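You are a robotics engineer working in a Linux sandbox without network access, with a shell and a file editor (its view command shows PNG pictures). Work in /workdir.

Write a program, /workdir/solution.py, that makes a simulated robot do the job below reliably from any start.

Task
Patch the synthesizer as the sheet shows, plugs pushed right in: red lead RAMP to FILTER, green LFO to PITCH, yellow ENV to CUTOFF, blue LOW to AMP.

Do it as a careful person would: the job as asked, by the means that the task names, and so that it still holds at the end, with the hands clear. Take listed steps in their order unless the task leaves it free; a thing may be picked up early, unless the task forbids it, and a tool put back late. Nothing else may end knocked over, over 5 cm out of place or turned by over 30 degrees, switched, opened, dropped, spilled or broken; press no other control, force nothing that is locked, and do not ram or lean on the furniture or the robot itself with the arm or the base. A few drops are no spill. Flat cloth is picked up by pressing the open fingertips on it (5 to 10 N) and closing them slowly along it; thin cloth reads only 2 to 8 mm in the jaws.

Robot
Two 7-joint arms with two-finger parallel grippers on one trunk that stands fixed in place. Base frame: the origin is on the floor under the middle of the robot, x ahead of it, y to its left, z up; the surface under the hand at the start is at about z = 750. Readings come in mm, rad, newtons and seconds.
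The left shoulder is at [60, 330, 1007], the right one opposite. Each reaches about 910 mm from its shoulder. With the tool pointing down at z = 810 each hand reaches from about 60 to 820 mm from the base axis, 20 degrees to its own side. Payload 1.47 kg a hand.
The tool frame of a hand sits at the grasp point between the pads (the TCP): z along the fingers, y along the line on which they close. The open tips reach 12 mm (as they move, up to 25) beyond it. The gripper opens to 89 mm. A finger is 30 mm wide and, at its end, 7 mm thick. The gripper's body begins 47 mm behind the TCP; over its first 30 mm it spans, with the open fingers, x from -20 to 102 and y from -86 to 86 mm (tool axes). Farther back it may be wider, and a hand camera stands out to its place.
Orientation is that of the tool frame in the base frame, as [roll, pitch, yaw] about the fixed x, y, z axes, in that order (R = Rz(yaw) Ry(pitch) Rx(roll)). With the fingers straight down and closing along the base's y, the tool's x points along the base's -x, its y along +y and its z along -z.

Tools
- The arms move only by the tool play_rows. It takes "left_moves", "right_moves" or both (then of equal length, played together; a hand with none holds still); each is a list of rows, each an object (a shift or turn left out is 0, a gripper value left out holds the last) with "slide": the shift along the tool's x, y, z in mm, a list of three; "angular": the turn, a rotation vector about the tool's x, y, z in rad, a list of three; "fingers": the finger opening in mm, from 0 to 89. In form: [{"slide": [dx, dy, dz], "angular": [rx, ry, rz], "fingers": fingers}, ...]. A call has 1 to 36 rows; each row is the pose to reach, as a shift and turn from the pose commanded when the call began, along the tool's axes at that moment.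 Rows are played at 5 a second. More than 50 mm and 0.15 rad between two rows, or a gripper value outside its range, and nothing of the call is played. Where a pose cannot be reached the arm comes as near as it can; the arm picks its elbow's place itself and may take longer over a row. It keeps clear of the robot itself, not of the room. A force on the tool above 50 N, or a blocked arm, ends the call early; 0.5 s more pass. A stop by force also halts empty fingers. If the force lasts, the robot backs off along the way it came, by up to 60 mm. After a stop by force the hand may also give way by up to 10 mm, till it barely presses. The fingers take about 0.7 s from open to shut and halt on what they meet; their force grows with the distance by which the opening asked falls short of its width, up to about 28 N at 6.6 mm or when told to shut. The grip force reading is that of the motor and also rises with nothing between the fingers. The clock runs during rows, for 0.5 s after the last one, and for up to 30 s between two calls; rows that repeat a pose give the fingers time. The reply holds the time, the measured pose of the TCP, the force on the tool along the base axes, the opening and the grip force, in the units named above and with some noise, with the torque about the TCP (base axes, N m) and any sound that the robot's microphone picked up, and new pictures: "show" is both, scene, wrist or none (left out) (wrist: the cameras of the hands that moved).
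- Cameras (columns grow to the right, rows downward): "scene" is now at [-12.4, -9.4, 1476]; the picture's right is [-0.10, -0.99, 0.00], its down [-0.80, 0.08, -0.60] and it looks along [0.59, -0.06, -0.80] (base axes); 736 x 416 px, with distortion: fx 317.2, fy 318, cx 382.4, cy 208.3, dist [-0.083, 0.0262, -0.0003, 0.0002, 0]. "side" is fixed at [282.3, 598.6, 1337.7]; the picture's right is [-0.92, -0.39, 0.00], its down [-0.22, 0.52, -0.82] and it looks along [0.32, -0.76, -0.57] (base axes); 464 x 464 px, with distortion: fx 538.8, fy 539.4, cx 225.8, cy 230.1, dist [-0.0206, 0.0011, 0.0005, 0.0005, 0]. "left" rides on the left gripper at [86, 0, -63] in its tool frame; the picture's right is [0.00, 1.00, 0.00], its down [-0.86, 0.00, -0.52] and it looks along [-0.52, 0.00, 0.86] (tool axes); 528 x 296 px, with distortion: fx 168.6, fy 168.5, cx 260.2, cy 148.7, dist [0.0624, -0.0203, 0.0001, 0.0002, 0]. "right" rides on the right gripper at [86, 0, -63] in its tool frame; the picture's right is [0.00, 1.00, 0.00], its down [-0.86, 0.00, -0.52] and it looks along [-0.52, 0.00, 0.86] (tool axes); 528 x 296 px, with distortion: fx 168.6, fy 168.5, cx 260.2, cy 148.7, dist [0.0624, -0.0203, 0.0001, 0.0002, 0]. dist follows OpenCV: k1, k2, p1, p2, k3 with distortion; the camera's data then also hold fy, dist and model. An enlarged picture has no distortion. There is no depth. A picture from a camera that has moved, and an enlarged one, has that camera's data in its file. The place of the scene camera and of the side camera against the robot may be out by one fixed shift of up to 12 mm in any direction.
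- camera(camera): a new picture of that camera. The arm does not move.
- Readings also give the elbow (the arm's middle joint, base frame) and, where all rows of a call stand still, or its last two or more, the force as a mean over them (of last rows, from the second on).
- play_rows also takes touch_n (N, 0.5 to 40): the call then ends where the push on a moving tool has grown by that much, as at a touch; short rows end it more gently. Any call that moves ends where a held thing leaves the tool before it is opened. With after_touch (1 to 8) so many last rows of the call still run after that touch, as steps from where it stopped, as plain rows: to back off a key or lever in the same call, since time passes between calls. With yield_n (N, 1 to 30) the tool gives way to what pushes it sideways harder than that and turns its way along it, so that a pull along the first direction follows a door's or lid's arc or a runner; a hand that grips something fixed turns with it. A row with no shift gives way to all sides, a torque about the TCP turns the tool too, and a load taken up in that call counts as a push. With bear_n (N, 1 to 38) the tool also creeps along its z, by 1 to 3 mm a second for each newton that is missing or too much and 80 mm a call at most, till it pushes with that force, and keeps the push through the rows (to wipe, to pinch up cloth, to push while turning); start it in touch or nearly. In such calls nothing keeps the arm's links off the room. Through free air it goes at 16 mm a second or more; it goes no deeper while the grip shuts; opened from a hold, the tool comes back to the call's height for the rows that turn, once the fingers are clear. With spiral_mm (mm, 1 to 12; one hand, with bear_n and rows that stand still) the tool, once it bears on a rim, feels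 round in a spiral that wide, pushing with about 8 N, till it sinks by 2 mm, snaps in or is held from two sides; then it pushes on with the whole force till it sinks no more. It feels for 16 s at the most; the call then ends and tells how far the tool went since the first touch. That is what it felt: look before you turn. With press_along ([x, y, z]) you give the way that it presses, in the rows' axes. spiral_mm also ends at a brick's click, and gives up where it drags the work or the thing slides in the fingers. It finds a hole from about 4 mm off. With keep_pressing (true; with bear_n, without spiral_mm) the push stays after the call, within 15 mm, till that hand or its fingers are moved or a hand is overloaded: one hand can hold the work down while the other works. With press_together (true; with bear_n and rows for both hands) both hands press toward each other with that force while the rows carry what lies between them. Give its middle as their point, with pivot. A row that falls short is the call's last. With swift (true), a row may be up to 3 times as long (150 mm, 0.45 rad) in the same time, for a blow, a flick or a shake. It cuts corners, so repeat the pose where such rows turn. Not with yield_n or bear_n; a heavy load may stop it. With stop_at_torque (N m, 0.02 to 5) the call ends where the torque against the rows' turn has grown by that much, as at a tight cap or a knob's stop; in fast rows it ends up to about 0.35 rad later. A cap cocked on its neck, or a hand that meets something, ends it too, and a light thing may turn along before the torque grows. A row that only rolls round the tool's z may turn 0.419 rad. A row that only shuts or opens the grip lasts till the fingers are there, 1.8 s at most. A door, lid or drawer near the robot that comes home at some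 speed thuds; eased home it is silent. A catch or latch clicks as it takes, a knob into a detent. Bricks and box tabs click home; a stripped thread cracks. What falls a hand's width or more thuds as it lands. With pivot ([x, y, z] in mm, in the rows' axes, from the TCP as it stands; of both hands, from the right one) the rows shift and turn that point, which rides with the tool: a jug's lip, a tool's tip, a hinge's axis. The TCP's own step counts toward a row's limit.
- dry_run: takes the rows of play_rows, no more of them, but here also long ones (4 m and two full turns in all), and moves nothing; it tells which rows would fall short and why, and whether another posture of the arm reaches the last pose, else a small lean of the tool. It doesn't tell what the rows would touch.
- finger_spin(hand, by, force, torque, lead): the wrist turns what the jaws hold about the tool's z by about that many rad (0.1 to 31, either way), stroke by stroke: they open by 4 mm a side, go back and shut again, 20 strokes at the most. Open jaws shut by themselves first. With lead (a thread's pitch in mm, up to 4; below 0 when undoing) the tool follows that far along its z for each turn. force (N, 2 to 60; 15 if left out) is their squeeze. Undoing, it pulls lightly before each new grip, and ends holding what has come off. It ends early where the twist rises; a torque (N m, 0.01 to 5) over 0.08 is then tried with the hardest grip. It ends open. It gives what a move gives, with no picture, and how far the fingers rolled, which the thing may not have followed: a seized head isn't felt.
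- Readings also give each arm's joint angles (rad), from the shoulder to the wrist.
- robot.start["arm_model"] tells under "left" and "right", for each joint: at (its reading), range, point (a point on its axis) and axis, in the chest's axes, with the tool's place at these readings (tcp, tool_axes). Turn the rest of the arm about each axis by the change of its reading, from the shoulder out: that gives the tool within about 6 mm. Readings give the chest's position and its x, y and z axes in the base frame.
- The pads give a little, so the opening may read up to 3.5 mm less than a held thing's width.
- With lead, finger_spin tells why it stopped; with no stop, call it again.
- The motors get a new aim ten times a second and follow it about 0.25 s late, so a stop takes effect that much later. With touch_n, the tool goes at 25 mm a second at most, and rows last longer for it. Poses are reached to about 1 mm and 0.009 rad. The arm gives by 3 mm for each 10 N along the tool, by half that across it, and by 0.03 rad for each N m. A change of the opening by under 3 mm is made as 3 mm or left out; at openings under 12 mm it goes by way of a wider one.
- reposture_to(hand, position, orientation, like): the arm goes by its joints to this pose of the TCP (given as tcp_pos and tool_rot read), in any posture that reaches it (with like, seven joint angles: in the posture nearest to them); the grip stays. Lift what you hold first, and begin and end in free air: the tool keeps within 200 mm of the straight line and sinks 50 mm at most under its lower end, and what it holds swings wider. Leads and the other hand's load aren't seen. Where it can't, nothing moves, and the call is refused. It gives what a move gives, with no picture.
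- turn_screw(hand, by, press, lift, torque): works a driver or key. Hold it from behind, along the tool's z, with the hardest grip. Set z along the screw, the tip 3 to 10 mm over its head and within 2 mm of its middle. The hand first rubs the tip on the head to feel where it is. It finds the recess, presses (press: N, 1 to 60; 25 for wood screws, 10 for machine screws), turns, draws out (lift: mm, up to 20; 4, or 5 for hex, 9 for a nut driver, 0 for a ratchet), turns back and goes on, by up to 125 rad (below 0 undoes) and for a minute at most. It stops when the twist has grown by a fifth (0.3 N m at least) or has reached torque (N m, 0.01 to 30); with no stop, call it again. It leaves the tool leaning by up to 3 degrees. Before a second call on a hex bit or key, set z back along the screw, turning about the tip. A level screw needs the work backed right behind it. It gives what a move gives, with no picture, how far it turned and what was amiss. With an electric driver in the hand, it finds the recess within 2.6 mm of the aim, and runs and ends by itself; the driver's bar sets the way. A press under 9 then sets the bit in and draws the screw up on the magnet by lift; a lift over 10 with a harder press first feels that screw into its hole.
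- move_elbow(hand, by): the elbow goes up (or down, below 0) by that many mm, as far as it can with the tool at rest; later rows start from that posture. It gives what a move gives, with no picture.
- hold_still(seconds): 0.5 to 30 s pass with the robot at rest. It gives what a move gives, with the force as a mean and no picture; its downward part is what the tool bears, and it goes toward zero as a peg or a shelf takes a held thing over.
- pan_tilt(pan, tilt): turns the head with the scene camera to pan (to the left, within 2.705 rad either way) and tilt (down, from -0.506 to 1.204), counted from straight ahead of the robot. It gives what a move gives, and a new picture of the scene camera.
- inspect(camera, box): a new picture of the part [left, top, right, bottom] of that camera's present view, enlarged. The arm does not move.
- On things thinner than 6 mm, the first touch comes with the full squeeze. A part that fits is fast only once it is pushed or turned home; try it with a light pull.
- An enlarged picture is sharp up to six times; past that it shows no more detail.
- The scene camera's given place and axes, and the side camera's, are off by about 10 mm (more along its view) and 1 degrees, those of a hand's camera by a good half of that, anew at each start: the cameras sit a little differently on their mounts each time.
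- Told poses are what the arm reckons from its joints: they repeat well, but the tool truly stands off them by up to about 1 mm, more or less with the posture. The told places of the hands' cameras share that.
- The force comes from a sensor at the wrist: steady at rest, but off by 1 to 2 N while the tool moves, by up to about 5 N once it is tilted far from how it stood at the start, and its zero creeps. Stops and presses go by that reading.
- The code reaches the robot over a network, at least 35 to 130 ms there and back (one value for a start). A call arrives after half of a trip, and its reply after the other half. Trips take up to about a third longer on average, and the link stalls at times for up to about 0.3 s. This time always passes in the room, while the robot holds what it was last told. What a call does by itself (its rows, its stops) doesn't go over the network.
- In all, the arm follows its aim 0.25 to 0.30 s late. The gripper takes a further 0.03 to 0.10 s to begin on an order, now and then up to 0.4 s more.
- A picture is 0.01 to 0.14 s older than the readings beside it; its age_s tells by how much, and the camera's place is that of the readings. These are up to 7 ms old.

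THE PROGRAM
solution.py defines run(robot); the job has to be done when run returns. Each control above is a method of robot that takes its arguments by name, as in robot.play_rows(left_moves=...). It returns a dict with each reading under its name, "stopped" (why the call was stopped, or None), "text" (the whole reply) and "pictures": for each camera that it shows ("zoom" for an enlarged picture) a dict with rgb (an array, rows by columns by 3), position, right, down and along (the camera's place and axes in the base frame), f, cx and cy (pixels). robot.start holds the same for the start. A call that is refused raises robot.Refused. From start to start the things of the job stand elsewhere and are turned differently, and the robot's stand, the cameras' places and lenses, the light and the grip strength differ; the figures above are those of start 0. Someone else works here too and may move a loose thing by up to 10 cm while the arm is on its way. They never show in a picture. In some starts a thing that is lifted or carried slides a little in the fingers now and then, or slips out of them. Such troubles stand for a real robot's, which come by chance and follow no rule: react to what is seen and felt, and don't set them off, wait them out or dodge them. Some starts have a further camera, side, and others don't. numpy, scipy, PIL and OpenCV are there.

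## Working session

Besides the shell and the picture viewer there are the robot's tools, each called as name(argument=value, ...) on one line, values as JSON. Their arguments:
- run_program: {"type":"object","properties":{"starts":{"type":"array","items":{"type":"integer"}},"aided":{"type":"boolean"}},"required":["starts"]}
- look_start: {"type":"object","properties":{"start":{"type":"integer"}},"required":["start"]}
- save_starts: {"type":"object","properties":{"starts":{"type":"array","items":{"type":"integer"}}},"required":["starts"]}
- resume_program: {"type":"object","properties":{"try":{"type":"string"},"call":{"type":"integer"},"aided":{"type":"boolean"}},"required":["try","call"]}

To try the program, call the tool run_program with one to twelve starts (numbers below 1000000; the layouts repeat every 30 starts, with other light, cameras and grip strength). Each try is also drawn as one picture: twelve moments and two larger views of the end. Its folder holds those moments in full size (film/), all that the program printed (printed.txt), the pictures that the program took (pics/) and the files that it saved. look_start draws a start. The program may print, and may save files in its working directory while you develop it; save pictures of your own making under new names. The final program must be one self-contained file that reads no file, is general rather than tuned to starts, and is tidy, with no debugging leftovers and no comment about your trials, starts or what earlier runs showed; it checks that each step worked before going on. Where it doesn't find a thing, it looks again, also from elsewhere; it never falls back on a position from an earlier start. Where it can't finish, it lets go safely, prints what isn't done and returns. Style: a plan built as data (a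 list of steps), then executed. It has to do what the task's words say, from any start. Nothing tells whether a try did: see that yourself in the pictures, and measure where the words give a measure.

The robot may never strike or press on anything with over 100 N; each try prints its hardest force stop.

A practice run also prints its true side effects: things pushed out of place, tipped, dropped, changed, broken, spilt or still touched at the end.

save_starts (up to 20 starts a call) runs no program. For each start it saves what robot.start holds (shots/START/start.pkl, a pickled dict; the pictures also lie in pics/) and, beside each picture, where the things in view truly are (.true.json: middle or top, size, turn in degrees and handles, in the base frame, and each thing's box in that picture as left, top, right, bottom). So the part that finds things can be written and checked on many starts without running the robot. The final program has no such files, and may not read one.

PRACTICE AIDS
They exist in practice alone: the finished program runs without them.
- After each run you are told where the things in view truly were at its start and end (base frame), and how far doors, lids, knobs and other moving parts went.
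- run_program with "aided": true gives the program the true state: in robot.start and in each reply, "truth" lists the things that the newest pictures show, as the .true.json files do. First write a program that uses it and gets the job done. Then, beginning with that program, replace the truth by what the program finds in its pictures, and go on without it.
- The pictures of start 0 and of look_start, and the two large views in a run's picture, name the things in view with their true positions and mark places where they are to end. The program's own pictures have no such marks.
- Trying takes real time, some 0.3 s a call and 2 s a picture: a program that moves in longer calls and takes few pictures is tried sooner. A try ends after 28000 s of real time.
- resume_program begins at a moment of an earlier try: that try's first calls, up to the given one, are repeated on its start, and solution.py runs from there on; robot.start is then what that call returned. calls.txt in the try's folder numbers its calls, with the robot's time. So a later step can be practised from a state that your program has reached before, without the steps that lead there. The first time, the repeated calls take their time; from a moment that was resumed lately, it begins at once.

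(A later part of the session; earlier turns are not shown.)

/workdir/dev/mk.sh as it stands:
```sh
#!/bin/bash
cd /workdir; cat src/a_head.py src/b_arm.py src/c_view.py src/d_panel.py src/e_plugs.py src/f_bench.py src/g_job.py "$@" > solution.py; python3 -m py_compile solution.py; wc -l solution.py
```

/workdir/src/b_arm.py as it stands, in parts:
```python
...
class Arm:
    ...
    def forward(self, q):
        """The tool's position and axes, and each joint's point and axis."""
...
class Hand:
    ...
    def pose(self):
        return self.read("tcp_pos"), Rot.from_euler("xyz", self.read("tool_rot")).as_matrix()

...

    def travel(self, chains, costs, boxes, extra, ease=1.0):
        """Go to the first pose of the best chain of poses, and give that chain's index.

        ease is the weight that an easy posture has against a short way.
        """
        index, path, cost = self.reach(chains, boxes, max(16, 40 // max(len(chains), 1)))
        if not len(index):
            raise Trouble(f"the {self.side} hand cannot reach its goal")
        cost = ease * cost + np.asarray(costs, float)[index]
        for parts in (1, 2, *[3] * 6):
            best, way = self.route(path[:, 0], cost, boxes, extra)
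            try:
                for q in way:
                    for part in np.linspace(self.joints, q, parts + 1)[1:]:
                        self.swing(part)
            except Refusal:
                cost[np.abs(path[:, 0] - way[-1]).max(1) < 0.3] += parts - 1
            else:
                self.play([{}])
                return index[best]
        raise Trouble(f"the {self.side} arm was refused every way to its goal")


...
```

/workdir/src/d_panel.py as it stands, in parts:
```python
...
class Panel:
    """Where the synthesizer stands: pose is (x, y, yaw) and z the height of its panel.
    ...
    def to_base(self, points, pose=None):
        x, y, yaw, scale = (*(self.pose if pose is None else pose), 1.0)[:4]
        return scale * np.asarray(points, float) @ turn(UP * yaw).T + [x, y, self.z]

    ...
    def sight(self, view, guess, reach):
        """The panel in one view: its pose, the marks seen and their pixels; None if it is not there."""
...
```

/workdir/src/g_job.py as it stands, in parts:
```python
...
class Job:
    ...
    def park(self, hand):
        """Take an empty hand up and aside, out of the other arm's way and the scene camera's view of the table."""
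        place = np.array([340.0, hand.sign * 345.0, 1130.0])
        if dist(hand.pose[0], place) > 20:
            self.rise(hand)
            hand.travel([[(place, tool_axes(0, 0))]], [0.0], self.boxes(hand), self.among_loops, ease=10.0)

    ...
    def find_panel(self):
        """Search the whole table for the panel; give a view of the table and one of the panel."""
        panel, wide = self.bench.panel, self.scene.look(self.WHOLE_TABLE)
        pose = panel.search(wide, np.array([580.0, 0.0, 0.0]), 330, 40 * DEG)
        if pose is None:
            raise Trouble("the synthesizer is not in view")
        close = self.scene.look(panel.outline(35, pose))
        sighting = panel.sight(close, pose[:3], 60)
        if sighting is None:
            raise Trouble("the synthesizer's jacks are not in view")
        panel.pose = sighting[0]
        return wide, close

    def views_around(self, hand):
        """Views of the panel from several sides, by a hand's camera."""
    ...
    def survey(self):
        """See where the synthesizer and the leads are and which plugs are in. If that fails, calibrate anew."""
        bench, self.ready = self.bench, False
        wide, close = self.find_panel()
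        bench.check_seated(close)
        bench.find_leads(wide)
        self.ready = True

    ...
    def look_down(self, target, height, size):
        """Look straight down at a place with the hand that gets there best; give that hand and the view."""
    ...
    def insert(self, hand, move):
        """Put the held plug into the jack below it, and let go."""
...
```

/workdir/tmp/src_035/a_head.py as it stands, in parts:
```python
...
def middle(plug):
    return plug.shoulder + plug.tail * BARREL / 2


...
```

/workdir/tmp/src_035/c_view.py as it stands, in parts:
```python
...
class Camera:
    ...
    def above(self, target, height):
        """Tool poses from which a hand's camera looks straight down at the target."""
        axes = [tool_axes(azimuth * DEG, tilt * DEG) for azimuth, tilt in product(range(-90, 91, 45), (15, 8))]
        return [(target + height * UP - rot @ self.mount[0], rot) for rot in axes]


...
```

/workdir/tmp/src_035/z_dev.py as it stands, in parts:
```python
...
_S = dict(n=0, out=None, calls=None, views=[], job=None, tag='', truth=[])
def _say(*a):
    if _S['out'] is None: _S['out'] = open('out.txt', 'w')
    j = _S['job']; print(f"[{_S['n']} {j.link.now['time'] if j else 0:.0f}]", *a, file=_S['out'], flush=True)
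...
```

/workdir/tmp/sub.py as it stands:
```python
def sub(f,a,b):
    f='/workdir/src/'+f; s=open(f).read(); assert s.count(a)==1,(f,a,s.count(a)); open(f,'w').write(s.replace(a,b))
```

```bash
cd /workdir; python3 - <<'E'
import sys; sys.path.insert(0,'tmp')
from sub import sub
sub('b_arm.py','''    def travel(self, chains, costs, boxes, extra, ease=1.0):
        """Go to the first pose of the best chain of poses, and give that chain's index.

        ease is the weight that an easy posture has against a short way.
        """
''','''    def travel(self, chains, costs, boxes, extra, elbow_out=-np.inf):
        """Go to the first pose of the best chain of poses, and give that chain's index.

        If it can, the elbow then stands elbow_out or more from the robot's middle.
        """
''')
sub('b_arm.py','''        cost = ease * cost + np.asarray(costs, float)[index]
''','''        elbows = self.arm.forward(path[:, 0])[2][:, 3]
        cost = cost + np.asarray(costs, float)[index] + np.maximum(elbow_out - self.sign * elbows[:, 1], 0) / 40
''')
sub('g_job.py','''self.among_loops, ease=10.0)''','''self.among_loops, elbow_out=460.0)''')
E
dev/mk.sh src/y_exp.py
```

```text
1846 solution.py
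```

resume_program(try="036_start223", call=216)

```text
start 223: the program ran to its end; ended at 505 s after 21 calls; force stops 0; side effects: green patch b is still touched; picture: runs/040_start223/film.png
truly, at the start (base frame, mm): red patch lead middle [699.0, 147.0, 753.0]; red plug middle [591.0, 222.0, 757.0], turned 65.0 degrees; red plug middle [573.0, 184.0, 757.0], turned 65.0 degrees; green patch lead middle [539.0, 77.0, 762.0]; green plug middle [425.0, 126.0, 757.0], turned 72.0 degrees; green plug middle [411.0, 84.0, 757.0], turned 72.0 degrees; yellow patch lead middle [701.0, -260.0, 753.0]; yellow plug middle [587.0, -247.0, 757.0], turned 102.0 degrees; yellow plug middle [595.0, -288.0, 757.0], turned 102.0 degrees; blue patch lead middle [621.0, -320.0, 753.0]; blue plug middle [492.0, -317.0, 757.0], turned 126.0 degrees; blue plug middle [517.0, -351.0, 757.0], turned 126.0 degrees; synthesizer tune knob middle [555.0, 5.0, 814.0], turned to 135.0 degrees (shut 0.0, open 270.0); synthesizer speed knob middle [558.0, -51.0, 814.0], turned to 135.0 degrees (shut 0.0, open 270.0); synthesizer level knob middle [563.0, -163.0, 814.0], turned to 135.0 degrees (shut 0.0, open 270.0); patch synthesizer middle [503.0, -82.0, 779.0], turned -87.0 degrees
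truly, at the end (base frame, mm): red patch lead middle [509.0, -66.0, 901.0]; red plug middle [453.0, -39.0, 813.0], turned 0.0 degrees; red plug middle [499.0, 8.0, 813.0], turned 107.0 degrees; green patch lead middle [411.0, -90.0, 851.0]; green plug middle [451.0, 6.0, 813.0], turned -18.0 degrees; green plug middle [270.0, -111.0, 864.0], turned -83.0 degrees; yellow patch lead middle [701.0, -260.0, 753.0]; yellow plug middle [587.0, -247.0, 757.0], turned 102.0 degrees; yellow plug middle [595.0, -288.0, 757.0], turned 102.0 degrees; blue patch lead middle [621.0, -320.0, 753.0]; blue plug middle [492.0, -317.0, 757.0], turned 126.0 degrees; blue plug middle [517.0, -351.0, 757.0], turned 126.0 degrees; patch synthesizer middle [503.0, -82.0, 779.0], turned -87.0 degrees; synthesizer decay knob middle [560.0, -107.0, 814.0], turned to 135.0 degrees (shut 0.0, open 270.0); synthesizer speed knob middle [558.0, -51.0, 814.0], turned to 135.0 degrees (shut 0.0, open 270.0); synthesizer level knob middle [563.0, -163.0, 814.0], turned to 135.0 degrees (shut 0.0, open 270.0)
truly, parts that move: synthesizer tune knob turns from 0 (shut) to 270 (open) degrees: 135 at the start, 135 to 135 on the way, 135 at the end; synthesizer speed knob turns from 0 (shut) to 270 (open) degrees: 135 at the start, 135 to 135 on the way, 135 at the end; synthesizer level knob turns from 0 (shut) to 270 (open) degrees: 135 at the start, 135 to 135 on the way, 135 at the end; synthesizer decay knob turns from 0 (shut) to 270 (open) degrees: 135 at the start, 135 to 135 on the way, 135 at the end
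True
[-0.94 -0.79  0.5   2.11  0.35  1.75 -0.51] [ -22.9 -173.9 1247.1]
ok  [ 0.74 -0.76 -0.46  2.12 -0.31  1.72  0.35] [ 340. -345. 1130.] [[-48.0, -460.0, 1253.0], [269.0, -371.0, 1377.0], [340.0, -345.0, 1280.0]] room 280 table 192 mast 195
[ 0.68 -0.74 -0.43  2.12 -0.29  1.71  0.31] [ -52.1 -450.1 1256. ]
ok  [ 1.13  0.71  0.36  1.66 -1.43  1.81  2.41] [ 384. -135.  926.] [[141.0, 115.0, 1197.0], [150.0, -188.0, 1020.0], [250.0, -198.0, 949.0]] room 70 table 132 mast 34
back
ok  [0.77 0.19 0.28 2.06 0.08 0.92 1.29] [ 289. -104.  884.] [[125.0, 246.0, 1285.0], [276.0, -31.0, 1131.0], [306.0, -99.0, 1032.0]] room 87 table 107 mast 61
ok  [ 0.9   0.8   0.68  1.65 -1.6   1.98  2.41] [ 384. -135.  926.] [[183.0, 122.0, 1181.0], [150.0, -188.0, 1020.0], [250.0, -198.0, 949.0]] room 70 table 132 mast 47
back
ok  [0.84 0.19 0.21 2.06 0.1  0.92 1.28] [ 289. -104.  884.] [[122.0, 244.0, 1285.0], [275.0, -32.0, 1131.0], [306.0, -99.0, 1032.0]] room 87 table 107 mast 58
ok  [ 1.09  0.72  0.41  1.66 -1.45  1.83  2.41] [ 384. -135.  926.] [[147.0, 116.0, 1195.0], [150.0, -188.0, 1020.0], [250.0, -198.0, 949.0]] room 70 table 132 mast 35
back
ok  [0.88 0.19 0.16 2.06 0.11 0.92 1.27] [ 289. -104.  884.] [[120.0, 243.0, 1285.0], [274.0, -32.0, 1131.0], [306.0, -99.0, 1032.0]] room 87 table 107 mast 57
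```

```bash
cd /workdir; grep -A22 "==  yellow ENV" runs/036_start253/out.txt | cut -c1-170 | head -40; echo; grep -A24 "==  blue LOW" runs/036_start248/out.txt | cut -c1-170 | head -50
```

```text
[288 640] ==  yellow ENV CUTOFF
[288 640]   grasp right lean 21 (0.0, 28, 6.0) cost 4.1  [181.8 -68.2 756.8] [ 9.3 -3.6  0. ] err along/across/z [ 0.9 -1.7 -3.2] yaw -69 slope 40/0
[293 645]   no grasp
[293 645] !! push a yellow plug into ENV: there is no room for the fingers round the yellow plug
[298 656] survey [503.7 -80.3   2.7] 5 y182,-68,-20 b490,-317,36 b514,-349,35
[298 656] ==  yellow ENV CUTOFF
[298 656]   grasp left lean 9 (0.0, 28, 6.0) cost 6.5  [182.3 -68.2 756.8] [ 9.4 -3.4  0. ] err along/across/z [ 1.4 -2.  -3.1] yaw -66 slope 40/0
[303 662]   no grasp
[303 662] !! push a yellow plug into ENV: there is no room for the fingers round the yellow plug
[308 673] survey [503.7 -80.3   2.7] 5 y183,-67,-20 b514,-349,36 b490,-316,36
[308 673] ==  yellow ENV CUTOFF
[308 673]   no grasp
[315 695]   *  694.8 unplug play_rows r [459.6, -148.6, 871.9] F[1.0, 0.6, -0.8] op 14.0 28.0 q[-0.7  0.5  0.6  2.3  1.2  1.3 -2.7] {'touch_n': 28.0} pop  
[316 700]   UNPLUGGED right
[319 713]   raised 4.0  [ 329.4 -179.2 1209.2]
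[324 724]   laid [272.  -43.2 756.3]
[326 727]   carried az 97 [-0.6  0.4  0.6  2.2  1.1  1.4 -2.5]
[327 727]   swivel 2 0.85
[328 727]   jack [0.2 0.7 0. ]
[328 727]   hold err [-1.   0.2 -0.9] tilt 1/0 CORD
[332 739]   hole True [-1.6  1.8 17.4]
[333 744]   *  743.8 push_home play_rows r [460.9, -149.3, 825.9] F[0.6, 0.5, 0.3] op 14.0 28.1 q[-0.6  0.8  0.5  2.1  1.   1.4 -2.7] {'bear_n': 25.0} snap row 4 (right h
[336 753]   inserted
[341 763] survey [504.  -80.5   2.9] 5 y247,-91,-45 b490,-317,36 b514,-350,36
[341 763] ==  yellow ENV CUTOFF
[341 763]   grasp left lean 9 (0.0, 28, 6.0) cost 4.6  [246.8 -90.8 756.4] [ 7.  -7.1  0. ] err along/across/z [-3.  -2.  -1.6] yaw -169 slope 8/0
[347 770]   grasp left lean 15 (0.0, 28, 6.0) cost 8.7  [243.2 -87.9 756.2] [ 6.5 -7.6  0.9] err along/across/z [ 1.3 -0.1 -1.2] yaw -173 slope 8/5
[354 783]   shut 14.0 27.6 err along/across/z [ 1.  -0.1 -1.3] yaw -173 slope 8/4 dz [-0.2 -0.2 -0. ]
[358 796]   carried az 0 [ 0.6  0.5  0.6  2.  -1.8  1.3  2.3]
[365 817]   put down [269.9  11.5 779.4]
[365 817] !! push a yellow plug into ENV: forced
[370 833] survey [504.1 -80.7   2.8] 5 y259,24,-55 b490,-317,36 b514,-349,34
[370 833] ==  yellow ENV CUTOFF
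[370 833]   grasp right lean 9 (0.0, 28, 6.0) cost 1.4  [259.   24.3 756.3] [ 5.8 -8.1 -0. ] err along/across/z [-1.7 -1.  -1.7] yaw -174 slope 8/-0
[375 840]   grasp right lean 9 (0.0, 28, 6.0) cost 5.2  [257.3  26.2 756.2] [ 5.1 -8.5  1.3] err along/across/z [ 0.7  0.  -0.9] yaw -178 slope 8/7
[382 853]   shut 14.0 28.2 err along/across/z [ 0.6 -0.4 -0.5] yaw -178 slope 8/8 dz [0.7 0.4 0. ]
[383 858] REFUSED reposture_to was refused: it found no way there; nothing moved
[389 871]   carried az 75 [-0.1  0.2  0.   2.4  1.6  1.4 -2.6]
[390 871]   swivel 9 0.9
[391 871]   jack [0.6 0.9 0. ]

[324 753] ==  blue LOW AMP
[324 753]   grasp right lean 9 (-10.0, 28, 3.5) cost 2.3  [ 390.1 -160.9  759.3] [ 6.8  7.3 -0. ] err along/across/z [-1.8 -0.3  1.3] yaw -152 slope 8/-0
[329 759]   grasp right lean 9 (0.0, 28, 6.0) cost 5.2  [ 390.1 -161.   758.4] [6.2 7.8 1. ] err along/across/z [-1.5 -0.6  1. ] yaw -148 slope 8/6
[336 774]   shut 14.1 27.7 err along/across/z [-1.4 -0.3  1. ] yaw -147 slope 8/6 dz [ 0. -0.  0.]
[341 788]   carried az 75 [-0.1  0.3 -0.1  2.3  1.5  1.4 -2.5]
[348 808]   put down [ 433.9 -346.4  780.3]
[348 808] !! push a blue plug into LOW: forced
[353 823] survey [531.  -76.    2.4] 7 b449,-240,86
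[353 823] ==  blue LOW AMP
[353 823]   grasp right lean 180 (0.0, 28, 6.0, -20.0) cost 10.4 RELOC [ 448.8 -240.   758.9] [ 0.6 10.   0. ] err along/across/z [ 1.1 -1.6  0.9] yaw -19 slope 8/0
[358 830]   grasp right lean 0 (0.0, 28, 3.5, -20.0) cost 15.7 RELOC [ 448.  -242.6  758.5] [-0.2 10.   0.8] err along/across/z [-1.1  0.4  1. ] yaw -14 slope 8/5
[368 849]   shut 14.1 27.6 err along/across/z [-0.8  0.3  0.8] yaw -14 slope 8/4 dz [ 0.4  0.  -1. ]
[372 855] !! push a blue plug into LOW: the cord is caught
[377 871] survey [531.  -76.    2.4] 7 b449,-239,88
[377 871] ==  blue LOW AMP
[377 871]   grasp right lean 0 (0.0, 28, 6.0, -20.0) cost 14.4 RELOC [ 449.4 -238.6  758.9] [ 0.4 10.  -0. ] err along/across/z [ 0.5 -1.8  0.8] yaw -15 slope 8/-0
[382 877] !! push a blue plug into LOW: the hand's camera does not show the plug where it was seen
[387 888] survey [531.  -76.    2.4] 7 b449,-239,88
[387 888] ==  blue LOW AMP
[387 888]   no grasp
[394 911]   *  910.6 unplug play_rows r [491.7, -188.6, 874.7] F[0.2, -0.1, -0.8] op 13.7 27.4 q[-0.4  0.6  0.2  2.   1.1  1.5 -2.6] {'touch_n': 28.0} pop  
[395 916]   UNPLUGGED right
[398 929]   raised 4.0  [ 358.8 -212.9 1208.9]
[403 940]   laid [301.4 -82.6 758.5]
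[405 942]   carried az 97 [-0.4  0.4  0.3  2.1  1.1  1.6 -2.5]
[406 942]   swivel 2 0.73
[407 942]   jack [-0.2 -2.1  0. ]
[407 942]   hold err [-0.3  0.4  1.8] tilt 0/0 
[411 958]   hole True [ 1.9  1.1 12. ]
[412 963]   *  963.3 push_home play_rows r [490.0, -189.0, 832.3] F[1.4, 1.0, -0.5] op 13.7 28.3 q[-0.4  0.7  0.2  2.   1.1  1.5 -2.7] {'touch_n': 28.0} snap row 22 (righ
[415 973]   inserted
[420 984] survey [531.1 -76.1   2.6] 7 b380,-180,42
[420 984] ==  blue LOW AMP
[420 984]   grasp right lean 15 (0.0, 28, 6.0) cost 0.8  [ 380.  -179.8  759.2] [7.5 6.6 0. ] err along/across/z [ 0.9 -1.7  1.2] yaw -34 slope 8/0
[425 990]   grasp right lean 15 (0.0, 28, 6.0) cost 4.4  [ 381.2 -179.4  758.5] [6.8 7.2 1.3] err along/across/z [ 1.6 -1.4  1.3] yaw -33 slope 8/8
[432 1004]   shut 13.7 28.0 err along/across/z [ 1.4 -1.4  1.4] yaw -34 slope 8/8 dz [ 0.3 -0.3 -0. ]
[437 1018]   carried az 105 [ 0.1  0.6 -0.3  1.7  1.2  1.8 -2.5]
[438 1018]   swivel 2 0.75
[439 1018]   jack [ 0.2 -1.7  0. ]
[439 1018]   hold err [ 0.7 -0.7  2.6] tilt 2/0 
[443 1029]   hole True [-0.2 -0.5 19. ]
[444 1033]   *  1033.4 push_home play_rows r [543.1, -188.8, 830.7] F[0.3, 0.0, 0.5] op 13.7 27.6 q[ 0.   0.9 -0.2  1.6  1.2  1.9 -2.6] {'bear_n': 25.0} snap row 4 (right
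[447 1043]   inserted
[452 1054] survey [531.2 -76.2   2.6] 8 
[452 1054] !! The synthesizer is patched.
```

```bash
cd /workdir; python3 - <<'E'
import sys; sys.path.insert(0,'tmp')
from sub import sub
sub('g_job.py','''        """Search the whole table for the panel; give a view of the table and one of the panel."""
''','''        """Search the whole table for the panel; give a view of the table and one of the panel.

        Where the leads hide too much of it from the scene camera, a hand's camera looks from above.
        """
''')
sub('g_job.py','''        sighting = panel.sight(close, pose[:3], 60)
        if sighting is None:
''','''        sighting = panel.sight(close, pose[:3], 60)
        if sighting is None and panel.calibrated:
            hand, view = self.look_down(panel.to_base(np.zeros(3), pose), 400, 150)
            self.park(hand)
            sighting = panel.sight(view, pose[:3], 25)
        if sighting is None:
''')
sub('g_job.py','''        """See where the synthesizer and the leads are and which plugs are in. If that fails, calibrate anew."""
        bench, self.ready = self.bench, False
''','''        """See where the synthesizer and the leads are and which plugs are in.

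        If that fails while the panel is still bare, the cameras are to be calibrated anew.
        """
        bench, self.ready = self.bench, bool(self.bench.entered)
''')
E
cat > src/y_blind.py <<'E'
_sight = Panel.sight
def _blind(p, view, guess, reach):
    r = _sight(p, view, guess, reach); j = _S['job']
    if _S['tag'] == 'survey':
        if view.camera.hand: _say('  ABOVE', r and (r[0] * [1, 1, 57.3], len(r[1])))
        elif len(j.bench.seated) in (4, 7): _say('  BLIND', r and (r[0] * [1, 1, 57.3], len(r[1]))); return None
    return r
Panel.sight = _blind
E
python3 dev/mock.py 13 1 9 17; dev/mk.sh src/z_dev.py src/y_blind.py
```

```text
== 13 [503.   -82.     2.98] ~3.0 ~1.8 ~1.0 ~1.3
  FILTER l [585. 225.] -25 lean 9  c4.3 ~1.1 lay -9 ~0.9 az -98 ~2.6 ~0.7
  RAMP   r [275. -21.] -6 lean 9  c4.2 ~1.0 ~0.8 az -52 ~1.7 ~1.1
  PITCH  l [419. 128.] -18 lean 9  c4.7 ~1.4 lay 0 ~0.9 az -97 ~2.7 ~0.9
  LFO    l [272.  -4.] 3 lean 9  c4.3 ~1.8 az 22 ~1.8 ~1.4
  CUTOFF r [ 589. -289.] 12 lean 9  c10.8 ~0.9 ~0.6 lay -9 ~0.7 az 98 ~2.6 ~0.6
  ENV    r [ 279. -111.] -6 lean 15  c5.4 ~1.5 ~1.6 az 75 ~2.6 ~1.0
  AMP    r [ 487. -321.] 36 lean 9  c4.1 ~0.4 ~1.1 lay -27 ~0.8 az 105 ~2.6 ~0.7
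  LOW    r [ 296. -101.] -24 lean 15  c4.9 ~1.2 ~2.1 az 105 ~2.6
  !! The synthesizer is patched. 17s
== 1 [ 539.   -139.      1.99] ~2.9 ~1.8 ~1.0 ~0.9
  FILTER l [407.  90.] 37 lean 9  c4.2 ~2.0 lay 0 ~1.2 az -98 ~2.6 ~1.2
  RAMP   l [ 311. -102.] 2 lean 9  c4.2 ~2.2 ~1.1 az -90 ~2.6 ~1.6
  PITCH  l [631.  87.] -3 lean 3  c4.9 ~1.4 lay -9 ~1.1 az -98 ~2.7 ~1.1
  LFO    l [310. -29.] -7 lean 9  c4.4 ~1.9 az 15 ~1.7 ~0.7
  CUTOFF r [ 378. -294.] -21 lean 15  c4.5 ~2.2 lay -9 ~0.6 az 98 ~2.6 ~0.6
  ENV    r [ 315. -164.] -7 lean 15  c5.2 ~2.1 ~1.0 az 75 ~2.7 ~1.1
  AMP    r [ 521. -414.] -16 lean 9  c4.0 ~2.0 lay -27 ~0.7 az 98 ~2.6 ~0.6
  LOW    r [ 332. -155.] -25 lean 15  c4.8 ~0.9 ~2.3 az 90 ~2.6
  !! The synthesizer is patched. 16s
== 9 [597.    75.    -2.98] ~2.6 ~1.1 ~1.5 ~0.9
  FILTER l [465. 388.] 24 lean 9  c4.0 ~1.8 lay 0 ~0.8 az -90 ~2.6 ~0.8
  RAMP   l [373. 132.] -3 lean 9  c4.0 ~1.6 ~1.2 az -83 ~2.6 ~0.7 ~0.3
  PITCH  l [471. 281.] 36 lean 9  c4.7 ~1.9 lay 9 ~0.9 az -82 ~2.7 ~0.8
  LFO    l [376. 149.] 6 lean 9  c4.6 ~1.1 ~1.4 az 22 ~1.8 ~0.9
  CUTOFF r [416.  -6.] 0 lean 9  c4.0 ~1.6 lay -9 ~0.9 az 98 ~2.2 ~1.0
  ENV    r [372.  70.] -12 lean 15  c4.6 ~2.9 ~0.5 az 75 ~2.2 ~0.9
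  AMP    r [ 487. -137.] 8 lean 9  c4.0 ~1.6 lay 0 ~0.8 az 105 ~1.0 ~1.2 ~0.7
  LOW    r [366.  -3.] -3 lean 9  c4.0 ~2.8 ~0.4 az 82 ~2.3
  !! The synthesizer is patched. 18s
== 17 [684.   -76.     0.99] ~2.9 ~1.2 ~1.5 ~1.1
  FILTER l [491. 136.] 10 lean 9  c4.0 ~1.3 lay 9 ~1.1 az -82 ~2.5 ~1.4
  RAMP   l [459. -63.] 10 lean 9  c4.0 ~1.7 ~1.4 az -82 ~2.5 ~1.5
  PITCH  l [516.  -4.] 5 lean 9  c4.1 ~1.4 lay 0 ~1.3 az -75 ~2.6 ~1.3
  LFO    l [455.  10.] 1 lean 9  c4.3 ~1.7 ~0.5 az 23 ~1.7 ~1.0
  CUTOFF r [ 486. -166.] 16 lean 9  c4.0 ~1.3 lay 0 ~1.0 az 83 ~2.5 ~1.0
  ENV    r [ 458. -125.] 1 lean 9  c4.2 ~1.8 ~0.9 az 75 ~2.5 ~1.4
  AMP    r [ 609. -368.] 35 lean 9  c4.0 ~1.1 lay 0 ~0.9 az 83 ~2.5 ~0.9
  LOW    r [ 459. -170.] 1 lean 9  c4.0 ~1.2 ~1.3 az 82 ~2.4
  !! The synthesizer is patched. 18s
1918 solution.py
```

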